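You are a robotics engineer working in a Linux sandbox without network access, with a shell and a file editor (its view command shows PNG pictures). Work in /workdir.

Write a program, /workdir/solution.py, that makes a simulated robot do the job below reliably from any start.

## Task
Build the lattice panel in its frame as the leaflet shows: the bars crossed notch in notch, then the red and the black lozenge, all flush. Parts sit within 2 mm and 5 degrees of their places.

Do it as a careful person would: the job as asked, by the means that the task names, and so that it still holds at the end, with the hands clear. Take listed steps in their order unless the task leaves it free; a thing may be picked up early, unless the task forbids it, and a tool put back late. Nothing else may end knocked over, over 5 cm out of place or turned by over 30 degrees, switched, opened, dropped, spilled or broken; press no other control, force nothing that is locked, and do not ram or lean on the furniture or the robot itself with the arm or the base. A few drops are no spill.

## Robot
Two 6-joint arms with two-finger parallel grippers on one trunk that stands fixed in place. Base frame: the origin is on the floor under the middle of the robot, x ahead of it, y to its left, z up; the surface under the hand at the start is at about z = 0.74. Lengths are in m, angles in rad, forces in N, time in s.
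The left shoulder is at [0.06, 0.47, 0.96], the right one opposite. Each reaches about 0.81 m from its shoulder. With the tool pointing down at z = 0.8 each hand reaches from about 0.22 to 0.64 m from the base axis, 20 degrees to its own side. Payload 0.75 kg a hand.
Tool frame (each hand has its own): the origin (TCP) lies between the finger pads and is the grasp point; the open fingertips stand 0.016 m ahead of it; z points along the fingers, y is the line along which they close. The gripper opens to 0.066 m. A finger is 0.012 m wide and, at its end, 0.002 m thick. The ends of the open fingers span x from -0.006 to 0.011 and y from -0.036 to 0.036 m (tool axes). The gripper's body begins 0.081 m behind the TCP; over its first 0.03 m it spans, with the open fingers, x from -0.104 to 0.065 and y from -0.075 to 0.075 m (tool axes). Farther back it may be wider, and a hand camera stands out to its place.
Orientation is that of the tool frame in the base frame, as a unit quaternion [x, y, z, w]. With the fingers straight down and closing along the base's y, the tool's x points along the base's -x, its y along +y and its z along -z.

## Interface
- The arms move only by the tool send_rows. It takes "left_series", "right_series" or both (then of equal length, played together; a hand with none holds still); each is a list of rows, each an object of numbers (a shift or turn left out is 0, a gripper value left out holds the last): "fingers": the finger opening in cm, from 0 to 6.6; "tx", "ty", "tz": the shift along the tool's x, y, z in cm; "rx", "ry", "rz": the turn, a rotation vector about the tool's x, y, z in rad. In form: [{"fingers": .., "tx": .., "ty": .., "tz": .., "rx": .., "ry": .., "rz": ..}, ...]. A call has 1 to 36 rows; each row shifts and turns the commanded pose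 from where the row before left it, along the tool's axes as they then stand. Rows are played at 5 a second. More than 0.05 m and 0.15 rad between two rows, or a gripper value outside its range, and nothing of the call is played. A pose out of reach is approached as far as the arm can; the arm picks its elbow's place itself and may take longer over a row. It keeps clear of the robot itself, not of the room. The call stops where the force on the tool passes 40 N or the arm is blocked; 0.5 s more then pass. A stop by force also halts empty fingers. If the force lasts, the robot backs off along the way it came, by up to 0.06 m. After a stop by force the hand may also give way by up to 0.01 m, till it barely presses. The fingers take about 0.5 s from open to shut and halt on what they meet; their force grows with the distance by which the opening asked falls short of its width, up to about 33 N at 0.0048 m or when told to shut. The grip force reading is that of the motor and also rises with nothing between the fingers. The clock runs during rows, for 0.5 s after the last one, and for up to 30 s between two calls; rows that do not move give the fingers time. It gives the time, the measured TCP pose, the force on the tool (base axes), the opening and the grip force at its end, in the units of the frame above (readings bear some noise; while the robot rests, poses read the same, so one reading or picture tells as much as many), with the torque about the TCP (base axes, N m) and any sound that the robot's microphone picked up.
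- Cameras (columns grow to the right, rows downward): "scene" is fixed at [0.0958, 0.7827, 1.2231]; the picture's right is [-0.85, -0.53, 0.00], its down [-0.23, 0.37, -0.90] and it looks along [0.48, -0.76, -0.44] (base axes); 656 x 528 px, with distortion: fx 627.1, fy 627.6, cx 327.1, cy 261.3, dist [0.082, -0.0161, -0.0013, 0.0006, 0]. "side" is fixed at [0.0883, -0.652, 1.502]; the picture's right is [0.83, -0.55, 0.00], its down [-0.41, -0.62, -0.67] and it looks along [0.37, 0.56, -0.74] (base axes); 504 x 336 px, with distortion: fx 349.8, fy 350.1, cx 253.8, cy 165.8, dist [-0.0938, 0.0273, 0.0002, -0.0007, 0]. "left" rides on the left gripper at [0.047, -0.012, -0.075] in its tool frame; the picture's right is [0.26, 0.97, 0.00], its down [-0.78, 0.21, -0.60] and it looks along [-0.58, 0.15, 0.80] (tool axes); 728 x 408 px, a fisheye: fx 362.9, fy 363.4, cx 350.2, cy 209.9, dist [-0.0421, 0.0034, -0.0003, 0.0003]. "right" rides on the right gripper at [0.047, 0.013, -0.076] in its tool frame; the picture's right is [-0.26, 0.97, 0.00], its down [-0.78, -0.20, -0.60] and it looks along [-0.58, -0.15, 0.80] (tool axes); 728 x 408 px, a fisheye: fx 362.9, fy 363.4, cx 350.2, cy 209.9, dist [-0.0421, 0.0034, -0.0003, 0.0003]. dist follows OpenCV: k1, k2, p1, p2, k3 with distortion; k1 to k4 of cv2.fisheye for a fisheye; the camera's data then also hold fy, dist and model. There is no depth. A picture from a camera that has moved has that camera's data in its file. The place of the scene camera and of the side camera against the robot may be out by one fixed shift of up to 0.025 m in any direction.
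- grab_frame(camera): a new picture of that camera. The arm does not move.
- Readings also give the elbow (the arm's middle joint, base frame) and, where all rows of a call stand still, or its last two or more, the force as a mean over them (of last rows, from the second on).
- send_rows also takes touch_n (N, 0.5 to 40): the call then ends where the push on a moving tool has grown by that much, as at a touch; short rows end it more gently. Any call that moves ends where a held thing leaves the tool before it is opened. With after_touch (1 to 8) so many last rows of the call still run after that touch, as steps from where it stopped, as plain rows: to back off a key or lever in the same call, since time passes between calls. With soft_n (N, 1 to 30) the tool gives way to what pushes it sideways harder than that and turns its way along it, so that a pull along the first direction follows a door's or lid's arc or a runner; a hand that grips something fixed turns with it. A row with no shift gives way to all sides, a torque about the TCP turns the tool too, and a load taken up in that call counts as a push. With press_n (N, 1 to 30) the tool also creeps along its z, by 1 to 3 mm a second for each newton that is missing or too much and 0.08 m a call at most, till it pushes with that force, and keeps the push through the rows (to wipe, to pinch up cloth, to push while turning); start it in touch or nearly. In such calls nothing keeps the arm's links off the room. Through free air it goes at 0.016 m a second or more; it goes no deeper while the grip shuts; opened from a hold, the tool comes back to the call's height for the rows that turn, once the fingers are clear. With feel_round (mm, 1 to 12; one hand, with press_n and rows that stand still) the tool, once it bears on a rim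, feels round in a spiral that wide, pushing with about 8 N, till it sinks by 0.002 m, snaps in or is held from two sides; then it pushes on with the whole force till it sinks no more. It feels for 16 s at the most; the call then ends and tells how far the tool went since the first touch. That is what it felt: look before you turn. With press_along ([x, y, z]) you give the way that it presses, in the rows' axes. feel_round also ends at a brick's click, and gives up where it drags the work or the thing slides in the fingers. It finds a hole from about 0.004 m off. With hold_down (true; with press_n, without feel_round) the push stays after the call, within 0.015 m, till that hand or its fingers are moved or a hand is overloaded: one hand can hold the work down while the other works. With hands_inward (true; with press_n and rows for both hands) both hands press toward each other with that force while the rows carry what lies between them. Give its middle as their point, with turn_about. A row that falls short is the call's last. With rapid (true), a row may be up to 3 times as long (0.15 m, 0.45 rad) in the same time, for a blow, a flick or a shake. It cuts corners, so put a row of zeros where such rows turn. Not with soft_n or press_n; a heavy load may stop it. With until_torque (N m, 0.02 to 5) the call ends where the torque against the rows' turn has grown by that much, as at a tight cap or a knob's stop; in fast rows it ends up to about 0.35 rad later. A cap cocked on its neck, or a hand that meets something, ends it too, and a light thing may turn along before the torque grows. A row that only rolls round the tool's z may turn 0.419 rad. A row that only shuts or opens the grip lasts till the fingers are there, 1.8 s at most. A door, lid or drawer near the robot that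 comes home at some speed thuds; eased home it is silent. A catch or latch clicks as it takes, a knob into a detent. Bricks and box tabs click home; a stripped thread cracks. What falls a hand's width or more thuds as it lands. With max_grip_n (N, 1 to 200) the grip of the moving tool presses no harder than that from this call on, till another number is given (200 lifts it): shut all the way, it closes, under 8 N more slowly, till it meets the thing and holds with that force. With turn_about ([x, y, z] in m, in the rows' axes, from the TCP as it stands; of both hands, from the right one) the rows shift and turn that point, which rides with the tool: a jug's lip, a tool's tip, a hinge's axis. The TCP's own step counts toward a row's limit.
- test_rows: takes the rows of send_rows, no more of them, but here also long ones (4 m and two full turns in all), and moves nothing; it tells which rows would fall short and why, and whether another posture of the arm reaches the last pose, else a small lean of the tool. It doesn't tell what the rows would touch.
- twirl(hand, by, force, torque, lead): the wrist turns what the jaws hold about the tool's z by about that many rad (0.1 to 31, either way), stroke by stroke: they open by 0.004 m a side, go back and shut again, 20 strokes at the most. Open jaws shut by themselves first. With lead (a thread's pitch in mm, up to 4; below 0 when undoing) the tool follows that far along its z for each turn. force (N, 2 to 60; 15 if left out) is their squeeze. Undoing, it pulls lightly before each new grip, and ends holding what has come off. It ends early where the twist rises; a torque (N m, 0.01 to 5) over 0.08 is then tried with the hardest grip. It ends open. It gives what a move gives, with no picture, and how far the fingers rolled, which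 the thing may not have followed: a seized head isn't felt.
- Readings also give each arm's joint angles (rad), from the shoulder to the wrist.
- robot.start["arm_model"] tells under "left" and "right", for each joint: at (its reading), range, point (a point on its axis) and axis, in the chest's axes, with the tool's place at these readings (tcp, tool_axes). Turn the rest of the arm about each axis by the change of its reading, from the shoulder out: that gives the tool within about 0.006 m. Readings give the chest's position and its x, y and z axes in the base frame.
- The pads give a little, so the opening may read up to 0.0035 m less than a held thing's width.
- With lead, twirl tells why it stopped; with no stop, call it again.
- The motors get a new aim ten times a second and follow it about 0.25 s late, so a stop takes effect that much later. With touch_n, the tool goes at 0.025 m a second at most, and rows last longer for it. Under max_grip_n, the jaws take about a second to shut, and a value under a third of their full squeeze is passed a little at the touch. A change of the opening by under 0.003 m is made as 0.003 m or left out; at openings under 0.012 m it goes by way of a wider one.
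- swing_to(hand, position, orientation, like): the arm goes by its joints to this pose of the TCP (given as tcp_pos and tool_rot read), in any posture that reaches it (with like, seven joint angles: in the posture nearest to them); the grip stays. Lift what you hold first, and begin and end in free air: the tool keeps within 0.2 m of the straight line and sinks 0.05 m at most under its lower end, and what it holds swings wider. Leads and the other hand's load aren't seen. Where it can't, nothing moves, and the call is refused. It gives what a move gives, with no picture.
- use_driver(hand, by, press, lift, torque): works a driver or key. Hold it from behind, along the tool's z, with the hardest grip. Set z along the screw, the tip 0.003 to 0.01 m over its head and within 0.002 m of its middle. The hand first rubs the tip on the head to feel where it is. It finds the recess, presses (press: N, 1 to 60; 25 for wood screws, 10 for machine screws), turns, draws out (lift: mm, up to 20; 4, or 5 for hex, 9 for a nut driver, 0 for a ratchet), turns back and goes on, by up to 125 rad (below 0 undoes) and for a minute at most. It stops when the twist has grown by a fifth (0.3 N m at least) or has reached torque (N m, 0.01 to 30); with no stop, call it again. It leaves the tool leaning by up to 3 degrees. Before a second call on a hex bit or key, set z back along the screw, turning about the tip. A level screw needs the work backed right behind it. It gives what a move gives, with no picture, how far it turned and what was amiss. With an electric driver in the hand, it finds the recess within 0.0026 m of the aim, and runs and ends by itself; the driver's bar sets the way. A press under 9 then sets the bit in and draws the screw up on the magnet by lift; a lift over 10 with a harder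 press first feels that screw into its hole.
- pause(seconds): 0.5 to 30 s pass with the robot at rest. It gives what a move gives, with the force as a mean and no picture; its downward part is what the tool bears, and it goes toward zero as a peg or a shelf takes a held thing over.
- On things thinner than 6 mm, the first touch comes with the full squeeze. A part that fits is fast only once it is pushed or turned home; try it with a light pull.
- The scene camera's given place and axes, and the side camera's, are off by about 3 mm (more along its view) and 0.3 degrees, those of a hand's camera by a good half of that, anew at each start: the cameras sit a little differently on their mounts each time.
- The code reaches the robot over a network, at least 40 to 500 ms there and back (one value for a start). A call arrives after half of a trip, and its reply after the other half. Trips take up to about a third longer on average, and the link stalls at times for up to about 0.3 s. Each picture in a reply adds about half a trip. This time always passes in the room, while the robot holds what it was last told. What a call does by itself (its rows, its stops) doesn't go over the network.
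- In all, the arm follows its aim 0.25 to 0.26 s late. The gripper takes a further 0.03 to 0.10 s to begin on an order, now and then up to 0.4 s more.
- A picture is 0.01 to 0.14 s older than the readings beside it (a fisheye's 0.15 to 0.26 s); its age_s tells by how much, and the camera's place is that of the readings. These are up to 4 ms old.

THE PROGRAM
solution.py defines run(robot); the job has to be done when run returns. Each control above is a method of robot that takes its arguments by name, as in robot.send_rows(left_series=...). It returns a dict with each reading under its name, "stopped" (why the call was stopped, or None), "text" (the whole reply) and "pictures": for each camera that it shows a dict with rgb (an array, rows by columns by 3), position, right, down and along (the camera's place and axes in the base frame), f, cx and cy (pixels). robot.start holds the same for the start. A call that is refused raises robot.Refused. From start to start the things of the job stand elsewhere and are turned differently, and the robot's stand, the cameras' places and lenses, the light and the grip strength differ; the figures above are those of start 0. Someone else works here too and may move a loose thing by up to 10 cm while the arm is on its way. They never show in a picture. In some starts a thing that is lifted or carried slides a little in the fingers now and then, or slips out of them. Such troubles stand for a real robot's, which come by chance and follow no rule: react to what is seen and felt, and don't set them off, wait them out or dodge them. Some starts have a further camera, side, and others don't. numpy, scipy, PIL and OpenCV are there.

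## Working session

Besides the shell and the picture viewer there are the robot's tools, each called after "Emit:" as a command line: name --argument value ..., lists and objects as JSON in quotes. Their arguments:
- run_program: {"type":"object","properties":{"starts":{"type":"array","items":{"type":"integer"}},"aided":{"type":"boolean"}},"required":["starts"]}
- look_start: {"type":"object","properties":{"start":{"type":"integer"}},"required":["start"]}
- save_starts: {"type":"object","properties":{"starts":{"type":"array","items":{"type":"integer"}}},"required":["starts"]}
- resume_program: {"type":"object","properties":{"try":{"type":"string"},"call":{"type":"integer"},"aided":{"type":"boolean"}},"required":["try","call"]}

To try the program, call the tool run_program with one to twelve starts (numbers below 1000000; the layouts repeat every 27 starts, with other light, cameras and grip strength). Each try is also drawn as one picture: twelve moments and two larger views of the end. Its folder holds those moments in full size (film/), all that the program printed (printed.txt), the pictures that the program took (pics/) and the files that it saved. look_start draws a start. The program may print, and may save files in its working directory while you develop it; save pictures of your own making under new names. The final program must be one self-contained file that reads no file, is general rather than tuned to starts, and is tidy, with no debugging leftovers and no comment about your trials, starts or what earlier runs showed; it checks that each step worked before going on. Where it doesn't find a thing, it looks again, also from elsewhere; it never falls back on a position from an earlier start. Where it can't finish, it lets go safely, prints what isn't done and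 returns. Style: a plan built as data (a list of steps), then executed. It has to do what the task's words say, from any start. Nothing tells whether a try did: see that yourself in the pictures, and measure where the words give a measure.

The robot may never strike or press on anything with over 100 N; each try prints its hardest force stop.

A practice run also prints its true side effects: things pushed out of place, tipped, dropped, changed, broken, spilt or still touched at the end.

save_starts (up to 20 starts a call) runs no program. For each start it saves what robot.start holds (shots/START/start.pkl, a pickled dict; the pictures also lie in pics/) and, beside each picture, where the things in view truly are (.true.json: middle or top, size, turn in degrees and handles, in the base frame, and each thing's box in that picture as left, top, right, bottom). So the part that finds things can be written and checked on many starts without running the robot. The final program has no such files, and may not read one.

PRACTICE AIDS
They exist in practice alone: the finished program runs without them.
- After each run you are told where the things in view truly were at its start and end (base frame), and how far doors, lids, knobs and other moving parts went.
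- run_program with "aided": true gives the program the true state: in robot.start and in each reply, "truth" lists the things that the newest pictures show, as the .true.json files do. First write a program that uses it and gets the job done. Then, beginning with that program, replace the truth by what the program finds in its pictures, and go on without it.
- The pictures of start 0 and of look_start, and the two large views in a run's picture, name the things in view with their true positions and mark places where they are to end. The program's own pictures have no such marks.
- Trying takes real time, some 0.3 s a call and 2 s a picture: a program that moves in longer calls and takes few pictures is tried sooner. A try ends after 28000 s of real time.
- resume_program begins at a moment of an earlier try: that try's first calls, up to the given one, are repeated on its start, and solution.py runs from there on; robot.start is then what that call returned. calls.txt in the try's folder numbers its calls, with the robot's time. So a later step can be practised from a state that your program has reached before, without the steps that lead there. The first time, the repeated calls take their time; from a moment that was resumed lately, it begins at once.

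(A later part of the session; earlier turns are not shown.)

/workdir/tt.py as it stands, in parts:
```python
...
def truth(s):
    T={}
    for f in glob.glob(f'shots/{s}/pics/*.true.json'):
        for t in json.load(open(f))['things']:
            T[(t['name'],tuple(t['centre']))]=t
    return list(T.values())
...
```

Emit:
run_program --starts '[1,8,14,19,22,26]' --aided true

```text
start 1: the program ran to its end; ended at 48 s after 40 calls; force stops 0; side effects: none; picture: runs/007_start1/film.png
truly, at the start (base frame, m): lattice frame middle [0.601, 0.1, 0.752], turned -82.0 degrees; notched lattice bar middle [0.547, 0.488, 0.756], turned -3.0 degrees; notched lattice bar middle [0.546, 0.454, 0.756], turned -3.0 degrees; notched lattice bar middle [0.544, 0.42, 0.756], turned -3.0 degrees; notched lattice bar middle [0.542, 0.386, 0.756], turned -3.0 degrees; notched lattice bar middle [0.541, 0.352, 0.756], turned -3.0 degrees; notched lattice bar middle [0.539, 0.318, 0.756], turned -3.0 degrees; red lacquered slat middle [0.396, 0.161, 0.749], turned -109.0 degrees; red lacquered slat middle [0.508, -0.251, 0.755], turned 0.0 degrees; red lacquered slat middle [0.644, -0.403, 0.749], turned -46.0 degrees; red lacquered slat middle [0.612, -0.285, 0.755], turned 0.0 degrees; black lacquered slat middle [0.697, -0.146, 0.749], turned 63.0 degrees; black lacquered slat middle [0.493, -0.362, 0.749], turned 124.0 degrees; black lacquered slat middle [0.418, -0.185, 0.749], turned 7.0 degrees; black lacquered slat middle [0.418, -0.276, 0.749], turned -103.0 degrees; black lacquered slat middle [0.401, -0.067, 0.749], turned 85.0 degrees
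truly, at the end (base frame, m): lattice frame middle [0.601, 0.1, 0.752], turned -82.0 degrees; notched lattice bar middle [0.547, 0.488, 0.756], turned -3.0 degrees; notched lattice bar middle [0.546, 0.454, 0.756], turned -3.0 degrees; notched lattice bar middle [0.544, 0.42, 0.756], turned -3.0 degrees; notched lattice bar middle [0.542, 0.386, 0.756], turned -3.0 degrees; notched lattice bar middle [0.541, 0.352, 0.756], turned -3.0 degrees; notched lattice bar middle [0.539, 0.318, 0.756], turned -3.0 degrees; red lacquered slat middle [0.396, 0.161, 0.749], turned -109.0 degrees; red lacquered slat middle [0.508, -0.251, 0.755], turned 0.0 degrees; red lacquered slat middle [0.644, -0.403, 0.749], turned -46.0 degrees; red lacquered slat middle [0.612, -0.285, 0.755], turned 0.0 degrees; black lacquered slat middle [0.697, -0.146, 0.749], turned 63.0 degrees; black lacquered slat middle [0.493, -0.362, 0.749], turned 124.0 degrees; black lacquered slat middle [0.418, -0.185, 0.749], turned 7.0 degrees; black lacquered slat middle [0.418, -0.276, 0.749], turned -103.0 degrees; black lacquered slat middle [0.401, -0.067, 0.749], turned 85.0 degrees
real 81

start 8: the program ran to its end; ended at 57 s after 40 calls; force stops 0; side effects: none; picture: runs/007_start8/film.png
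truly, at the start (base frame, m): lattice frame middle [0.534, 0.041, 0.752], turned -92.0 degrees; notched lattice bar middle [0.434, 0.41, 0.756], turned 4.0 degrees; notched lattice bar middle [0.437, 0.376, 0.756], turned 4.0 degrees; notched lattice bar middle [0.439, 0.342, 0.756], turned 4.0 degrees; notched lattice bar middle [0.411, 0.525, 0.75], turned 172.0 degrees; notched lattice bar middle [0.336, 0.067, 0.75], turned 74.0 degrees; notched lattice bar middle [0.445, 0.24, 0.756], turned 4.0 degrees; red lacquered slat middle [0.655, -0.272, 0.749], turned -106.0 degrees; red lacquered slat middle [0.408, -0.301, 0.755], turned 0.0 degrees; red lacquered slat middle [0.592, -0.386, 0.749], turned -173.0 degrees; red lacquered slat middle [0.512, -0.335, 0.755], turned 0.0 degrees; black lacquered slat middle [0.316, -0.291, 0.749], turned -51.0 degrees; black lacquered slat middle [0.408, -0.233, 0.755], turned 0.0 degrees; black lacquered slat middle [0.457, -0.474, 0.749], turned -151.0 degrees; black lacquered slat middle [0.311, -0.43, 0.749], turned 128.0 degrees; black lacquered slat middle [0.614, -0.202, 0.749], turned -153.0 degrees
truly, at the end (base frame, m): lattice frame middle [0.534, 0.041, 0.752], turned -92.0 degrees; notched lattice bar middle [0.434, 0.41, 0.756], turned 4.0 degrees; notched lattice bar middle [0.437, 0.376, 0.756], turned 4.0 degrees; notched lattice bar middle [0.439, 0.342, 0.756], turned 4.0 degrees; notched lattice bar middle [0.411, 0.525, 0.75], turned 172.0 degrees; notched lattice bar middle [0.336, 0.067, 0.75], turned 74.0 degrees; notched lattice bar middle [0.445, 0.24, 0.756], turned 4.0 degrees; red lacquered slat middle [0.655, -0.272, 0.749], turned -106.0 degrees; red lacquered slat middle [0.408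, -0.301, 0.755], turned 0.0 degrees; red lacquered slat middle [0.592, -0.386, 0.749], turned -173.0 degrees; red lacquered slat middle [0.512, -0.335, 0.755], turned 0.0 degrees; black lacquered slat middle [0.316, -0.291, 0.749], turned -51.0 degrees; black lacquered slat middle [0.408, -0.233, 0.755], turned 0.0 degrees; black lacquered slat middle [0.457, -0.474, 0.749], turned -151.0 degrees; black lacquered slat middle [0.311, -0.43, 0.749], turned 128.0 degrees; black lacquered slat middle [0.614, -0.202, 0.749], turned -153.0 degrees
real 80

start 14: the program ran to its end; ended at 49 s after 40 calls; force stops 0; side effects: none; picture: runs/007_start14/film.png
truly, at the start (base frame, m): lattice frame middle [0.498, -0.007, 0.752], turned -94.0 degrees; notched lattice bar middle [0.491, 0.379, 0.756], turned 9.0 degrees; notched lattice bar middle [0.496, 0.346, 0.756], turned 9.0 degrees; notched lattice bar middle [0.502, 0.312, 0.756], turned 9.0 degrees; notched lattice bar middle [0.507, 0.278, 0.756], turned 9.0 degrees; notched lattice bar middle [0.512, 0.245, 0.756], turned 9.0 degrees; notched lattice bar middle [0.518, 0.211, 0.756], turned 9.0 degrees; red lacquered slat middle [0.408, -0.249, 0.755], turned 0.0 degrees; red lacquered slat middle [0.417, -0.171, 0.749], turned -179.0 degrees; red lacquered slat middle [0.674, -0.191, 0.749], turned -159.0 degrees; red lacquered slat middle [0.355, -0.467, 0.749], turned -55.0 degrees; black lacquered slat middle [0.52, -0.482, 0.749], turned -109.0 degrees; black lacquered slat middle [0.292, -0.373, 0.749], turned -53.0 degrees; black lacquered slat middle [0.592, -0.198, 0.743], turned -113.0 degrees; black lacquered slat middle [0.422, -0.47, 0.749], turned -44.0 degrees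; black lacquered slat middle [0.66, -0.277, 0.749], turned 46.0 degrees
truly, at the end (base frame, m): lattice frame middle [0.498, -0.007, 0.752], turned -94.0 degrees; notched lattice bar middle [0.491, 0.379, 0.756], turned 9.0 degrees; notched lattice bar middle [0.496, 0.346, 0.756], turned 9.0 degrees; notched lattice bar middle [0.502, 0.312, 0.756], turned 9.0 degrees; notched lattice bar middle [0.507, 0.278, 0.756], turned 9.0 degrees; notched lattice bar middle [0.512, 0.245, 0.756], turned 9.0 degrees; notched lattice bar middle [0.518, 0.211, 0.756], turned 9.0 degrees; red lacquered slat middle [0.408, -0.249, 0.755], turned 0.0 degrees; red lacquered slat middle [0.417, -0.171, 0.749], turned -179.0 degrees; red lacquered slat middle [0.674, -0.191, 0.749], turned -159.0 degrees; red lacquered slat middle [0.355, -0.467, 0.749], turned -55.0 degrees; black lacquered slat middle [0.52, -0.482, 0.749], turned -109.0 degrees; black lacquered slat middle [0.292, -0.373, 0.749], turned -53.0 degrees; black lacquered slat middle [0.592, -0.198, 0.743], turned -113.0 degrees; black lacquered slat middle [0.422, -0.47, 0.749], turned -44.0 degrees; black lacquered slat middle [0.66, -0.277, 0.749], turned 46.0 degrees
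real 83

start 19: the program ran to its end; ended at 53 s after 40 calls; force stops 0; side effects: none; picture: runs/007_start19/film.png
truly, at the start (base frame, m): lattice frame middle [0.497, 0.047, 0.752], turned 5.0 degrees; notched lattice bar middle [0.495, 0.421, 0.756], turned 1.0 degrees; notched lattice bar middle [0.495, 0.387, 0.756], turned 1.0 degrees; notched lattice bar middle [0.496, 0.353, 0.756], turned 1.0 degrees; notched lattice bar middle [0.532, 0.522, 0.75], turned -154.0 degrees; notched lattice bar middle [0.497, 0.285, 0.756], turned 1.0 degrees; notched lattice bar middle [0.498, 0.251, 0.756], turned 1.0 degrees; red lacquered slat middle [0.341, -0.218, 0.749], turned 58.0 degrees; red lacquered slat middle [0.697, -0.189, 0.749], turned 13.0 degrees; red lacquered slat middle [0.562, -0.233, 0.755], turned 0.0 degrees; red lacquered slat middle [0.472, -0.441, 0.749], turned 122.0 degrees; black lacquered slat middle [0.486, -0.12, 0.743], turned 179.0 degrees; black lacquered slat middle [0.355, -0.288, 0.749], turned -151.0 degrees; black lacquered slat middle [0.741, -0.348, 0.749], turned 146.0 degrees; black lacquered slat middle [0.36, -0.376, 0.749], turned -111.0 degrees; black lacquered slat middle [0.562, -0.165, 0.755], turned 0.0 degrees
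truly, at the end (base frame, m): lattice frame middle [0.497, 0.047, 0.752], turned 5.0 degrees; notched lattice bar middle [0.495, 0.421, 0.756], turned 1.0 degrees; notched lattice bar middle [0.495, 0.387, 0.756], turned 1.0 degrees; notched lattice bar middle [0.496, 0.353, 0.756], turned 1.0 degrees; notched lattice bar middle [0.532, 0.522, 0.75], turned -154.0 degrees; notched lattice bar middle [0.497, 0.285, 0.756], turned 1.0 degrees; notched lattice bar middle [0.498, 0.251, 0.756], turned 1.0 degrees; red lacquered slat middle [0.341, -0.218, 0.749], turned 58.0 degrees; red lacquered slat middle [0.697, -0.189, 0.749], turned 13.0 degrees; red lacquered slat middle [0.562, -0.233, 0.755], turned 0.0 degrees; red lacquered slat middle [0.472, -0.441, 0.749], turned 122.0 degrees; black lacquered slat middle [0.486, -0.12, 0.743], turned 179.0 degrees; black lacquered slat middle [0.355, -0.288, 0.749], turned -151.0 degrees; black lacquered slat middle [0.741, -0.348, 0.749], turned 146.0 degrees; black lacquered slat middle [0.36, -0.376, 0.749], turned -111.0 degrees; black lacquered slat middle [0.562, -0.165, 0.755], turned 0.0 degrees
real 89

start 22: the program ran to its end; ended at 51 s after 40 calls; force stops 0; side effects: none; picture: runs/007_start22/film.png
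truly, at the start (base frame, m): lattice frame middle [0.468, 0.164, 0.752], turned -90.0 degrees; notched lattice bar middle [0.562, 0.527, 0.756], turned -3.0 degrees; notched lattice bar middle [0.56, 0.493, 0.756], turned -3.0 degrees; notched lattice bar middle [0.558, 0.459, 0.756], turned -3.0 degrees; notched lattice bar middle [0.556, 0.425, 0.756], turned -3.0 degrees; notched lattice bar middle [0.554, 0.391, 0.756], turned -3.0 degrees; notched lattice bar middle [0.552, 0.357, 0.756], turned -3.0 degrees; red lacquered slat middle [0.62, -0.069, 0.749], turned -115.0 degrees; red lacquered slat middle [0.37, -0.329, 0.749], turned 20.0 degrees; red lacquered slat middle [0.294, 0.043, 0.749], turned 65.0 degrees; red lacquered slat middle [0.316, -0.14, 0.749], turned -16.0 degrees; black lacquered slat middle [0.421, 0.0, 0.749], turned 169.0 degrees; black lacquered slat middle [0.318, -0.287, 0.749], turned 2.0 degrees; black lacquered slat middle [0.629, -0.322, 0.749], turned 56.0 degrees; black lacquered slat middle [0.443, -0.274, 0.743], turned 179.0 degrees; black lacquered slat middle [0.639, -0.183, 0.749], turned 111.0 degrees
truly, at the end (base frame, m): lattice frame middle [0.468, 0.164, 0.752], turned -90.0 degrees; notched lattice bar middle [0.562, 0.527, 0.756], turned -3.0 degrees; notched lattice bar middle [0.56, 0.493, 0.756], turned -3.0 degrees; notched lattice bar middle [0.558, 0.459, 0.756], turned -3.0 degrees; notched lattice bar middle [0.556, 0.425, 0.756], turned -3.0 degrees; notched lattice bar middle [0.554, 0.391, 0.756], turned -3.0 degrees; notched lattice bar middle [0.552, 0.357, 0.756], turned -3.0 degrees; red lacquered slat middle [0.62, -0.069, 0.749], turned -115.0 degrees; red lacquered slat middle [0.37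, -0.329, 0.749], turned 20.0 degrees; red lacquered slat middle [0.294, 0.043, 0.749], turned 65.0 degrees; red lacquered slat middle [0.316, -0.14, 0.749], turned -16.0 degrees; black lacquered slat middle [0.421, 0.0, 0.749], turned 169.0 degrees; black lacquered slat middle [0.318, -0.287, 0.749], turned 2.0 degrees; black lacquered slat middle [0.629, -0.322, 0.749], turned 56.0 degrees; black lacquered slat middle [0.443, -0.274, 0.743], turned 179.0 degrees; black lacquered slat middle [0.639, -0.183, 0.749], turned 111.0 degrees
real 84

start 26: the program ran to its end; ended at 53 s after 40 calls; force stops 0; side effects: none; picture: runs/007_start26/film.png
truly, at the start (base frame, m): lattice frame middle [0.545, -0.043, 0.752], turned -88.0 degrees; notched lattice bar middle [0.614, 0.335, 0.756], turned -1.0 degrees; notched lattice bar middle [0.614, 0.301, 0.756], turned -1.0 degrees; notched lattice bar middle [0.613, 0.267, 0.756], turned -1.0 degrees; notched lattice bar middle [0.649, 0.439, 0.75], turned 3.0 degrees; notched lattice bar middle [0.612, 0.199, 0.756], turned -1.0 degrees; notched lattice bar middle [0.611, 0.165, 0.756], turned -1.0 degrees; red lacquered slat middle [0.518, -0.553, 0.749], turned -18.0 degrees; red lacquered slat middle [0.422, -0.225, 0.749], turned 27.0 degrees; red lacquered slat middle [0.733, -0.285, 0.749], turned 69.0 degrees; red lacquered slat middle [0.41, -0.436, 0.749], turned -50.0 degrees; black lacquered slat middle [0.508, -0.265, 0.755], turned 0.0 degrees; black lacquered slat middle [0.51, -0.502, 0.749], turned -24.0 degrees; black lacquered slat middle [0.388, -0.334, 0.749], turned -103.0 degrees; black lacquered slat middle [0.508, -0.435, 0.755], turned 0.0 degrees; black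 lacquered slat middle [0.781, -0.397, 0.749], turned 40.0 degrees
truly, at the end (base frame, m): lattice frame middle [0.545, -0.043, 0.752], turned -88.0 degrees; notched lattice bar middle [0.614, 0.335, 0.756], turned -1.0 degrees; notched lattice bar middle [0.614, 0.301, 0.756], turned -1.0 degrees; notched lattice bar middle [0.613, 0.267, 0.756], turned -1.0 degrees; notched lattice bar middle [0.649, 0.439, 0.75], turned 3.0 degrees; notched lattice bar middle [0.612, 0.199, 0.756], turned -1.0 degrees; notched lattice bar middle [0.611, 0.165, 0.756], turned -1.0 degrees; red lacquered slat middle [0.518, -0.553, 0.749], turned -18.0 degrees; red lacquered slat middle [0.422, -0.225, 0.749], turned 27.0 degrees; red lacquered slat middle [0.733, -0.285, 0.749], turned 69.0 degrees; red lacquered slat middle [0.41, -0.436, 0.749], turned -50.0 degrees; black lacquered slat middle [0.508, -0.265, 0.755], turned 0.0 degrees; black lacquered slat middle [0.51, -0.502, 0.749], turned -24.0 degrees; black lacquered slat middle [0.388, -0.334, 0.749], turned -103.0 degrees; black lacquered slat middle [0.508, -0.435, 0.755], turned 0.0 degrees; black lacquered slat middle [0.781, -0.397, 0.749], turned 40.0 degrees
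real 79
```

```bash
ls /workdir/runs
```

```text
003_start14
004_start0
005_start0
006_start0
007_start1
007_start14
007_start19
007_start22
007_start26
007_start8
```

```bash
cd /workdir; ls; ls dev runs; cat dev/k0.py; cat dev/v0.py
```

```text
dev
pics
runs
shots
solution.py
start0
tt.py
v
dev:
a1.py
a2.py
a3.py
a4.py
e2.py
e3.py
e4.py
k0.py
plot.py
v0.py

runs:
003_start14
004_start0
005_start0
006_start0
007_start1
007_start14
007_start19
007_start22
007_start26
007_start8
import time, pickle, numpy as np
from scipy.spatial.transform import Rotation as Rot
def rot(v): return Rot.from_rotvec(v).as_matrix()
def rx(a): return rot([a,0,0])
def ry(a): return rot([0,a,0])
def rz(a): return rot([0,0,a])
def T(R=np.eye(3),p=(0,0,0)):
    M=np.eye(4);M[:3,:3]=R;M[:3,3]=p;return M
UP,BEND,FORE,HAND=0.30585,0.196,0.300,0.1998
SH={'left':np.array([0.06,0.47,0.96]),'right':np.array([0.06,-0.47,0.96])}
SG={'left':np.array([-1,1,1,-1,1,-1.]),'right':np.ones(6)}
def fk(h,q):
    R1=rz(q[0]); e=SH[h]+R1@ry(q[1]+BEND)@[0,0,UP]
    R3=R1@ry(q[1]+q[2]); w=e+R3@[0,0,FORE]
    R=R3@rz(q[3])@ry(q[4])@rz(q[5])
    return T(R,w+R[:,2]*HAND)
def ik(h,M):
    w=M[:3,3]-M[:3,2]*HAND-SH[h]; d=np.linalg.norm(w)
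    c=(d*d-UP*UP-FORE*FORE)/(2*UP*FORE)
    if c>1: return None
    b=np.arccos(c); q0=np.arctan2(w[1],w[0])
    a=np.arctan2(np.hypot(w[0],w[1]),w[2])-np.arctan2(FORE*np.sin(b),UP+FORE*np.cos(b))
    A=(rz(q0)@ry(a+b)).T@M[:3,:3]
    return np.array([q0,a-BEND,b+BEND,np.arctan2(A[1,2],A[0,2]),np.arccos(A[2,2]),np.arctan2(A[2,1],-A[2,0])])
def pose(r,h): return T(Rot.from_quat(r[h+'_tool_rot']).as_matrix(),r[h+'_tcp_pos'])
def rows(A,B,fingers=None,step=0.03,n=None):
    rv=Rot.from_matrix(A[:3,:3].T@B[:3,:3]).as_rotvec(); dp=B[:3,3]-A[:3,3]
    n=n or max(1,int(np.ceil(max(np.linalg.norm(dp)/step,np.linalg.norm(rv)/0.14))))
    out=[];R=A[:3,:3]
    for i in range(n):
        d=R.T@dp/n*100
        row=dict(tx=d[0],ty=d[1],tz=d[2],rx=rv[0]/n,ry=rv[1]/n,rz=rv[2]/n)
        if fingers is not None: row['fingers']=fingers
        out.append({k:float(v) for k,v in row.items()});R=R@rot(rv/n)
    return out
DOWN=np.diag([-1.,1,-1])
def tool(p,yaw=0,lean=0,side=0):
    return T(rz(np.radians(yaw))@rx(np.radians(side))@ry(-np.radians(lean))@DOWN,p)
class Rig:
    def __init__(s,robot):
        s.robot=robot;s.r=robot.start;s.cmd={h:pose(s.r,h) for h in SH};s.log=[]
    def note(s,tag,**k):
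        s.log.append(dict(tag=tag,r={a:b for a,b in s.r.items() if a!='pictures'},cmd=dict(s.cmd),**k))
    def swing(s,h,M):
        s.r=s.robot.swing_to(hand=h,position=M[:3,3].tolist(),orientation=Rot.from_matrix(M[:3,:3]).as_quat().tolist());s.cmd[h]=M;s.note('swing',h=h)
    def go(s,h,M,fingers=None,step=0.03,tag='go',n=None,still=0,**k):
        s.r=s.robot.send_rows(**{h+'_series':rows(s.cmd[h],M,fingers,step,n)+[{}]*still},**k);s.cmd[h]=M;s.note(tag,h=h)
        if s.r['stopped']: print('STOP',s.r['stopped'])
    def pic(s,c,tag='pic'):
        p=s.robot.grab_frame(camera=c)['pictures'][c];s.note(tag,h=c,pic=p);return p
    def save(s): pickle.dump(s.log,open('log.pkl','wb'))
def reach(g,h,M,fingers=None,n=2,step=0.03):
    g.go(h,M,fingers,step=step)
    for i in range(n):
        q=ik(h,g.cmd[h])+ik(h,M)-ik(h,pose(g.r,h));g.go(h,fk(h,q))
import cv2
def inv(M): return T(M[:3,:3].T,-M[:3,:3].T@M[:3,3])
def app(M,P): return P@M[:3,:3].T+M[:3,3]
def unit(v): return v/np.linalg.norm(v,axis=-1,keepdims=True)
def nudge(M,d): return T(rot(d[3:])@M[:3,:3],M[:3,3]+d[:3])
def gap(A,B): return np.r_[A[:3,3]-B[:3,3],Rot.from_matrix(A[:3,:3]@B[:3,:3].T).as_rotvec()]
class View:
    def __init__(s,p):
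        s.rgb=p['rgb'];s.K=np.array([p['f'],p['fy']]);s.c=np.array([p['cx'],p['cy']]);s.k=p['dist']
        u,_,vt=np.linalg.svd(np.array([p['right'],p['down'],p['along']]).T)
        s.read=T(u@vt,p['position']);s.pose=s.read.copy()
        s.img=s.rgb.astype(np.float32)
        b=cv2.GaussianBlur(s.img,(0,0),0.9)+6
        L=np.log(b);s.rg=L[...,0]-L[...,1];s.gb=L[...,1]-L[...,2];s.v=b.max(2)
        sg=lambda x:np.clip(x+0.5,0,1)
        s.maps={'frame':sg((s.rg-0.17)/0.1)*sg((s.gb-0.2)/0.15)*sg((s.v-40)/20)*sg((0.7-s.rg)/0.2)}
    def px(s,P):
        C=(P-s.pose[:3,3])@s.pose[:3,:3];r=np.hypot(C[...,0],C[...,1])+1e-12;t=np.arctan2(r,C[...,2]);t2=t*t
        d=t*(1+t2*(s.k[0]+t2*(s.k[1]+t2*(s.k[2]+t2*s.k[3]))))
        return C[...,:2]*(d/r)[...,None]*s.K+s.c
    def ray(s,uv):
        m=(np.asarray(uv,float)-s.c)/s.K;d=np.linalg.norm(m,axis=-1)+1e-12;t=d.copy()
        for _ in range(8):
            t2=t*t;t=d/(1+t2*(s.k[0]+t2*(s.k[1]+t2*(s.k[2]+t2*s.k[3]))))
        return np.concatenate([m*(np.sin(t)/d)[...,None],np.cos(t)[...,None]],-1)@s.pose[:3,:3].T
    def plane(s,uv,z):
        r=s.ray(uv);return s.pose[:3,3]+r*((z-s.pose[2,3])/r[...,2])[...,None]
def samp(im,uv):
    sh=uv.shape[:-1];uv=uv.reshape(sh[0],-1,2).astype(np.float32)
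    o=cv2.remap(im,uv[...,0],uv[...,1],cv2.INTER_LINEAR,borderMode=cv2.BORDER_REPLICATE)
    return o.reshape(sh+im.shape[2:])
def frame_edges(o=0.132,i=0.112,w=0.0045,dn=0.008,p=0.058,h=0.020,step=0.004):
    E=[];X,Y,Z=np.eye(3)
    def add(a,b,n1,n2,tag,st=step):
        a,b=np.array(a,float),np.array(b,float);n=max(1,int(np.linalg.norm(b-a)/st))
        for t in (np.arange(n)+.5)/n:
            for k in range(4):
                R=rz(k*np.pi/2);E.append((R@(a+(b-a)*t),R@unit(b-a),R@n1,R@n2,tag))
    add((o,-o,0),(o,o,0),Z,X,0)
    c=[-i,-p-w,-p+w,-w,w,p-w,p+w,i]
    for k in range(4):
        add((i,c[2*k]+.002,0),(i,c[2*k+1]-.002,0),Z,-X,1)
        add((i,c[2*k]+.002,-h),(i,c[2*k+1]-.002,-h),-Z,-X,2)
    for y in (-p,0,p):
        for sg in(1,-1):
            add((i+.001,y+sg*w,0),(i+dn-.001,y+sg*w,0),Z,-sg*Y,3,.002)
            add((i,y+sg*w,-.002),(i,y+sg*w,-h+.002),-X,-sg*Y,4,.003)
        add((i+dn,y-w+.001,0),(i+dn,y+w-.001,0),Z,-X,5,.002)
    return [np.array([e[k] for e in E]) for k in range(5)]
def fitframe(v,F,E,radii=(45,25,12,6,3,2.5),dbg=None):
    P,Tn,N1,N2=app(F,E[0]),*[e@F[:3,:3].T for e in E[1:4]];tag=E[4]
    for rad in radii:
        e=v.pose[:3,3]-P;f1=(e*N1).sum(1)>0;f2=(e*N2).sum(1)>0
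        uv=v.px(P);t=unit(v.px(P+Tn*1e-4)-uv);n=np.c_[-t[:,1],t[:,0]]
        out=v.px(P+(N1+N2)*1e-4)-uv;n*=np.sign((out*n).sum(1))[:,None]
        sil=f1^f2;ok=(f1|f2)&(uv[:,0]>3)&(uv[:,0]<724)&(uv[:,1]>3)&(uv[:,1]<404)&(np.linalg.norm(uv-v.c,axis=1)<350)
        if rad>4:
            ok&=sil&(tag<3);s=np.arange(-rad-4,rad+4.1,1.)
            S=uv[:,None]+n[:,None]*s[None,:,None];m=samp(v.maps['frame'],S);V=samp(v.v,S)
            k=np.r_[np.ones(4),0,-np.ones(4)]/4
            sc=cv2.filter2D(m,-1,k[None])*(np.roll(V,-4,1)>55)-0.25*np.abs(s)/rad;sc[:,:4]=sc[:,-4:]=-1
            j=sc.argmax(1);d=s[j];ok&=sc.max(1)>0.35
        else:
            s=np.arange(-rad-2,rad+2.1,.5);S=uv[:,None]+n[:,None]*s[None,:,None];I=samp(v.img,S)
            I=(I+samp(v.img,S+t[:,None])+samp(v.img,S-t[:,None]))/3
            G=np.linalg.norm(np.roll(I,-2,1)-np.roll(I,2,1),axis=2);G[:,:3]=G[:,-3:]=0
            j=G[:,4:-4].argmax(1)+4;ii=np.arange(len(j));a,b,c=G[ii,j-1],G[ii,j],G[ii,j+1]
            d=s[j]+.5*np.clip(.5*(a-c)/(a-2*b+c-1e-6),-1,1);ok&=(b>18)&(b>=a)&(b>=c)
            m=samp(v.maps['frame'],S);ok&=np.maximum(m[:,0],m[:,-1])>.5
            ok&=(np.minimum(samp(v.v,S)[:,0],samp(v.v,S)[:,-1])>40)|(tag>=3)
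        q=uv+n*d[:,None];Pk,qk,nk=P[ok],q[ok],n[ok]
        for it in range(6):
            u=v.px(Pk);r=((u-qk)*nk).sum(1)
            g=np.stack([((v.px(Pk+a*1e-5)-u)*nk).sum(1)/1e-5 for a in np.eye(3)],1)
            J=-np.c_[g,np.cross(Pk-v.pose[:3,3],g)]
            sc=max(0.5,rad/(1.5+it));w=1/(1+(r/sc)**2)**2/sc**2/4*np.where(tag[ok]==2,0.1 if rad<4 else 1,1)
            W=np.diag(1/np.array([.01]*3+[.08]*3)**2);H=J.T@(J*w[:,None])+W
            v.pose=nudge(v.pose,-np.linalg.solve(H,J.T@(w*r)+W@gap(v.pose,v.read)))
    r=((v.px(Pk)-qk)*nk).sum(1)
    return dict(r=r,tag=tag[ok],q=qk,H=H,sil=sil[ok],g=g,P=Pk,n=nk,idx=np.where(ok)[0])
def draw(v,P,col=(0,255,0),im=None,z=2):
    if im is None: im=cv2.resize(v.rgb[...,::-1],None,fx=z,fy=z,interpolation=cv2.INTER_CUBIC)
    for u in (v.px(P) if P.shape[1]==3 else P):
        if abs(u).max()<2000: cv2.circle(im,(int((u[0]+.5)*z*8-4),int((u[1]+.5)*z*8-4)),8,col,-1,cv2.LINE_AA,3)
    return im
```

View /workdir/start0/pics/000_scene.png

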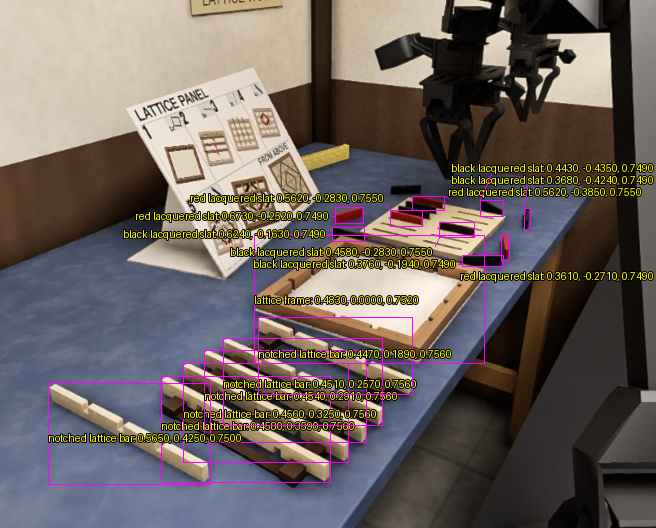

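```bash
cd /workdir; cat tt.py; cat dev/e4.py; cat dev/a4.py; python3 -c "
from tt import *
import json
t=truth(19)
print(json.dumps(t)[:1500] if not isinstance(t,dict) else json.dumps(t)[:1500])
"; ls runs/007_start19 runs/007_start19/pics | head -60
```

```text
import json,glob,sys
def truth(s):
    T={}
    for f in glob.glob(f'shots/{s}/pics/*.true.json'):
        for t in json.load(open(f))['things']:
            T[(t['name'],tuple(t['centre']))]=t
    return list(T.values())
if __name__=='__main__':
  for s in range(27):
    T=truth(s)
    if not T: continue
    print('start',s,len(T))
    for nm in sorted(set(t['name'] for t in T)):
        print('  ',nm[:10],set(tuple(t['size']) for t in T if t['name']==nm),' '.join('(%d,%d,%d|%d,%d)'%(*[c*1000 for c in t['centre']],t['yaw'],t['tilt']) for t in T if t['name']==nm))
S=[(.27,.12,1.06,0,-5),(.40,.10,1.06,0,0),(.50,.14,1.05,0,10),(.56,.40,1.04,0,15),(.43,.42,1.06,0,0),(.28,.40,1.06,0,-5),(.45,.30,1.0,-90,0),(.47,.04,.90,-45,25),(.40,.06,.93,45,0)]
def run(robot):
    g=Rig(robot);t=time.time()
    for h,sg in (('right',-1),('left',1)):
        g.swing(h,tool([0.25,0.42*sg,1.06],0,0))
    for h,sg in (('left',1),('right',-1)):
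        for x,y,z,yaw,lean in S:
            g.go(h,tool([x,y*sg,z],yaw*sg,lean),still=1,step=.045);g.pic(h)
        g.go(h,tool([0.25,0.42*sg,1.06],0,0),step=.045)
    print('real',round(time.time()-t))
    g.save()
exec(open('dev/k0.py').read());exec(open('dev/v0.py').read())
X0=pickle.load(open('v/X0.pkl','rb'));d=pickle.load(open('shots/0/start.pkl','rb'))
k=[(16+10*np.cos(a),y,-52+10*np.sin(a)) for a in np.linspace(0,6.28,10) for y in (7.5,28)]
HULLS=[np.array([(8.3,0,15.7),(8.3,1.8,15.7),(-1.5,0,15.4),(-1.5,1.8,15.4),(-28,7.4,-58),(-28,28,-58),(19.5,26,-39.5),(18.3,6,-39.5),(18,28,-60),(19,8,-60)])/1e3,np.array(k+[(x,y,z) for x in(-25,19) for y in (8,28) for z in (-60,-85)])/1e3]
def mask(v,M,w):
    m=np.zeros((408,728),np.uint8);cv2.circle(m,(350,210),378,1,-1)
    for sg in (1,-1):
        for Hh in HULLS:
            P=(Hh+[0,w/2,0])*[1,sg,1];P=np.vstack([(P[:,None]*t+P[None]*(1-t)).reshape(-1,3) for t in (0,.25,.5)])
            cv2.fillConvexPoly(m,cv2.convexHull(v.px(app(M,P)).astype(np.int32)),0)
    return m
S=[(.27,.12,1.06,0,-5),(.40,.10,1.06,0,0),(.50,.14,1.05,0,10),(.56,.40,1.04,0,15),(.43,.42,1.06,0,0),(.28,.40,1.06,0,-5),(.45,.30,1.0,-90,0),(.47,.04,.90,-45,25),(.40,.06,.93,45,0)]
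gx,gy=np.meshgrid(np.arange(.9,.15,-.004),np.arange(.8,-.8,-.004),indexing='ij');G=np.dstack([gx,gy,gx*0+.745]);n=np.zeros(gx.shape)
for h,sg in(('left',1),('right',-1)):
    v=View(d['pictures'][h])
    for x,y,z,yaw,lean in S:
        M=tool([x,y*sg,z],yaw*sg,lean);q=ik(h,M);print(h,None if q is None else q.round(2));v.pose=M@X0[h];m=mask(v,M,.066)
        uv=v.px(G);ok=(samp(m,uv)>0)&(uv[...,0]>0)&(uv[...,0]<727)&(uv[...,1]>0)&(uv[...,1]<407)
        e=G-v.pose[:3,3];ok&=(np.linalg.norm(e,axis=2)<.56)&(-e[...,2]>.62*np.linalg.norm(e,axis=2));n+=ok
im=cv2.resize(cv2.applyColorMap((np.clip(n,0,6)*42).astype(np.uint8),cv2.COLORMAP_JET),None,fx=2,fy=2,interpolation=0)
cv2.rectangle(im,(100,50),(700,320),(255,255,255))
v=View(d['pictures']['left']);v.pose=nudge(X0['left'],np.array([-.0016,.0007,-.0012,0,0,0]));o=v.rgb[...,::-1].copy();o[mask(v,np.eye(4),.066)==0,1]+=60
cv2.imwrite('v/a.png',np.vstack([im[:,36:764],o]))
[{"name": "lattice frame", "centre": [0.497, 0.047, 0.752], "size": [0.264, 0.264, 0.024], "yaw": 5.0, "tilt": 0, "foot_top_z": [0.74, 0.764], "box": [26, -41, 334, 249]}, {"name": "notched lattice bar", "centre": [0.495, 0.421, 0.756], "size": [0.239, 0.008, 0.02], "yaw": 1.0, "tilt": 180, "foot_top_z": [0.746, 0.766], "box": [511, 76, 587, 198]}, {"name": "notched lattice bar", "centre": [0.495, 0.387, 0.756], "size": [0.239, 0.008, 0.02], "yaw": 1.0, "tilt": 180, "foot_top_z": [0.746, 0.766], "box": [459, 65, 564, 255]}, {"name": "notched lattice bar", "centre": [0.496, 0.353, 0.756], "size": [0.239, 0.008, 0.02], "yaw": 1.0, "tilt": 180, "foot_top_z": [0.746, 0.766], "box": [436, 56, 538, 260]}, {"name": "notched lattice bar", "centre": [0.532, 0.522, 0.75], "size": [0.239, 0.008, 0.02], "yaw": -154.0, "tilt": 0, "foot_top_z": [0.74, 0.76], "box": [560,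 130, 591, 225]}, {"name": "notched lattice bar", "centre": [0.497, 0.285, 0.756], "size": [0.239, 0.008, 0.02], "yaw": 1.0, "tilt": 0, "foot_top_z": [0.746, 0.766], "box": [387, 42, 475, 256]}, {"name": "notched lattice bar", "centre": [0.498, 0.251, 0.756], "size": [0.239, 0.008, 0.02], "yaw": 1.0, "tilt": 0, "foot_top_z": [0.746, 0.766], "box": [362, 37, 435, 255]}, {"name": "red lacquered slat", "centre": [0.341, -0.218, 0.749], "size": [0.069, 0.007, 0.019], "yaw": 58.0, "tilt": 0, "foot_top_z": [0.74, 0.759], "box": [-11, -19, 25, 27]}, {"name": "red lacquered slat", "centre": [0.697, -0.189, 0.749], "size": [0.069, 0
runs/007_start19:
calls.txt
film
film.png
log.pkl
pics
printed.txt
solution.py

runs/007_start19/pics:
000_left.json
000_left.png
000_right.json
000_right.png
000_scene.json
000_scene.png
000_side.json
000_side.png
005_left.json
005_left.png
007_left.json
007_left.png
009_left.json
009_left.png
012_left.json
012_left.png
014_left.json
014_left.png
016_left.json
016_left.png
019_left.json
019_left.png
021_left.json
021_left.png
024_left.json
024_left.png
028_right.json
028_right.png
030_right.json
030_right.png
032_right.json
032_right.png
035_right.json
035_right.png
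037_right.json
037_right.png
039_right.json
039_right.png
042_right.json
042_right.png
044_right.json
044_right.png
047_right.json
047_right.png
```

```bash
cd /workdir; python3 -c "
import pickle,numpy as np,cv2
L=pickle.load(open('runs/007_start19/log.pkl','rb'))
P=[l['pic']['rgb'] for l in L if 'pic' in l]
print(len(P))
for k in range(2):
    im=np.vstack([np.hstack(P[9*k+3*i:9*k+3*i+3]) for i in range(3)])
    cv2.imwrite(f'v/s19_{k}.png',cv2.resize(im,None,fx=.85,fy=.85,interpolation=cv2.INTER_AREA)[...,::-1])
"
```

```text
18
```

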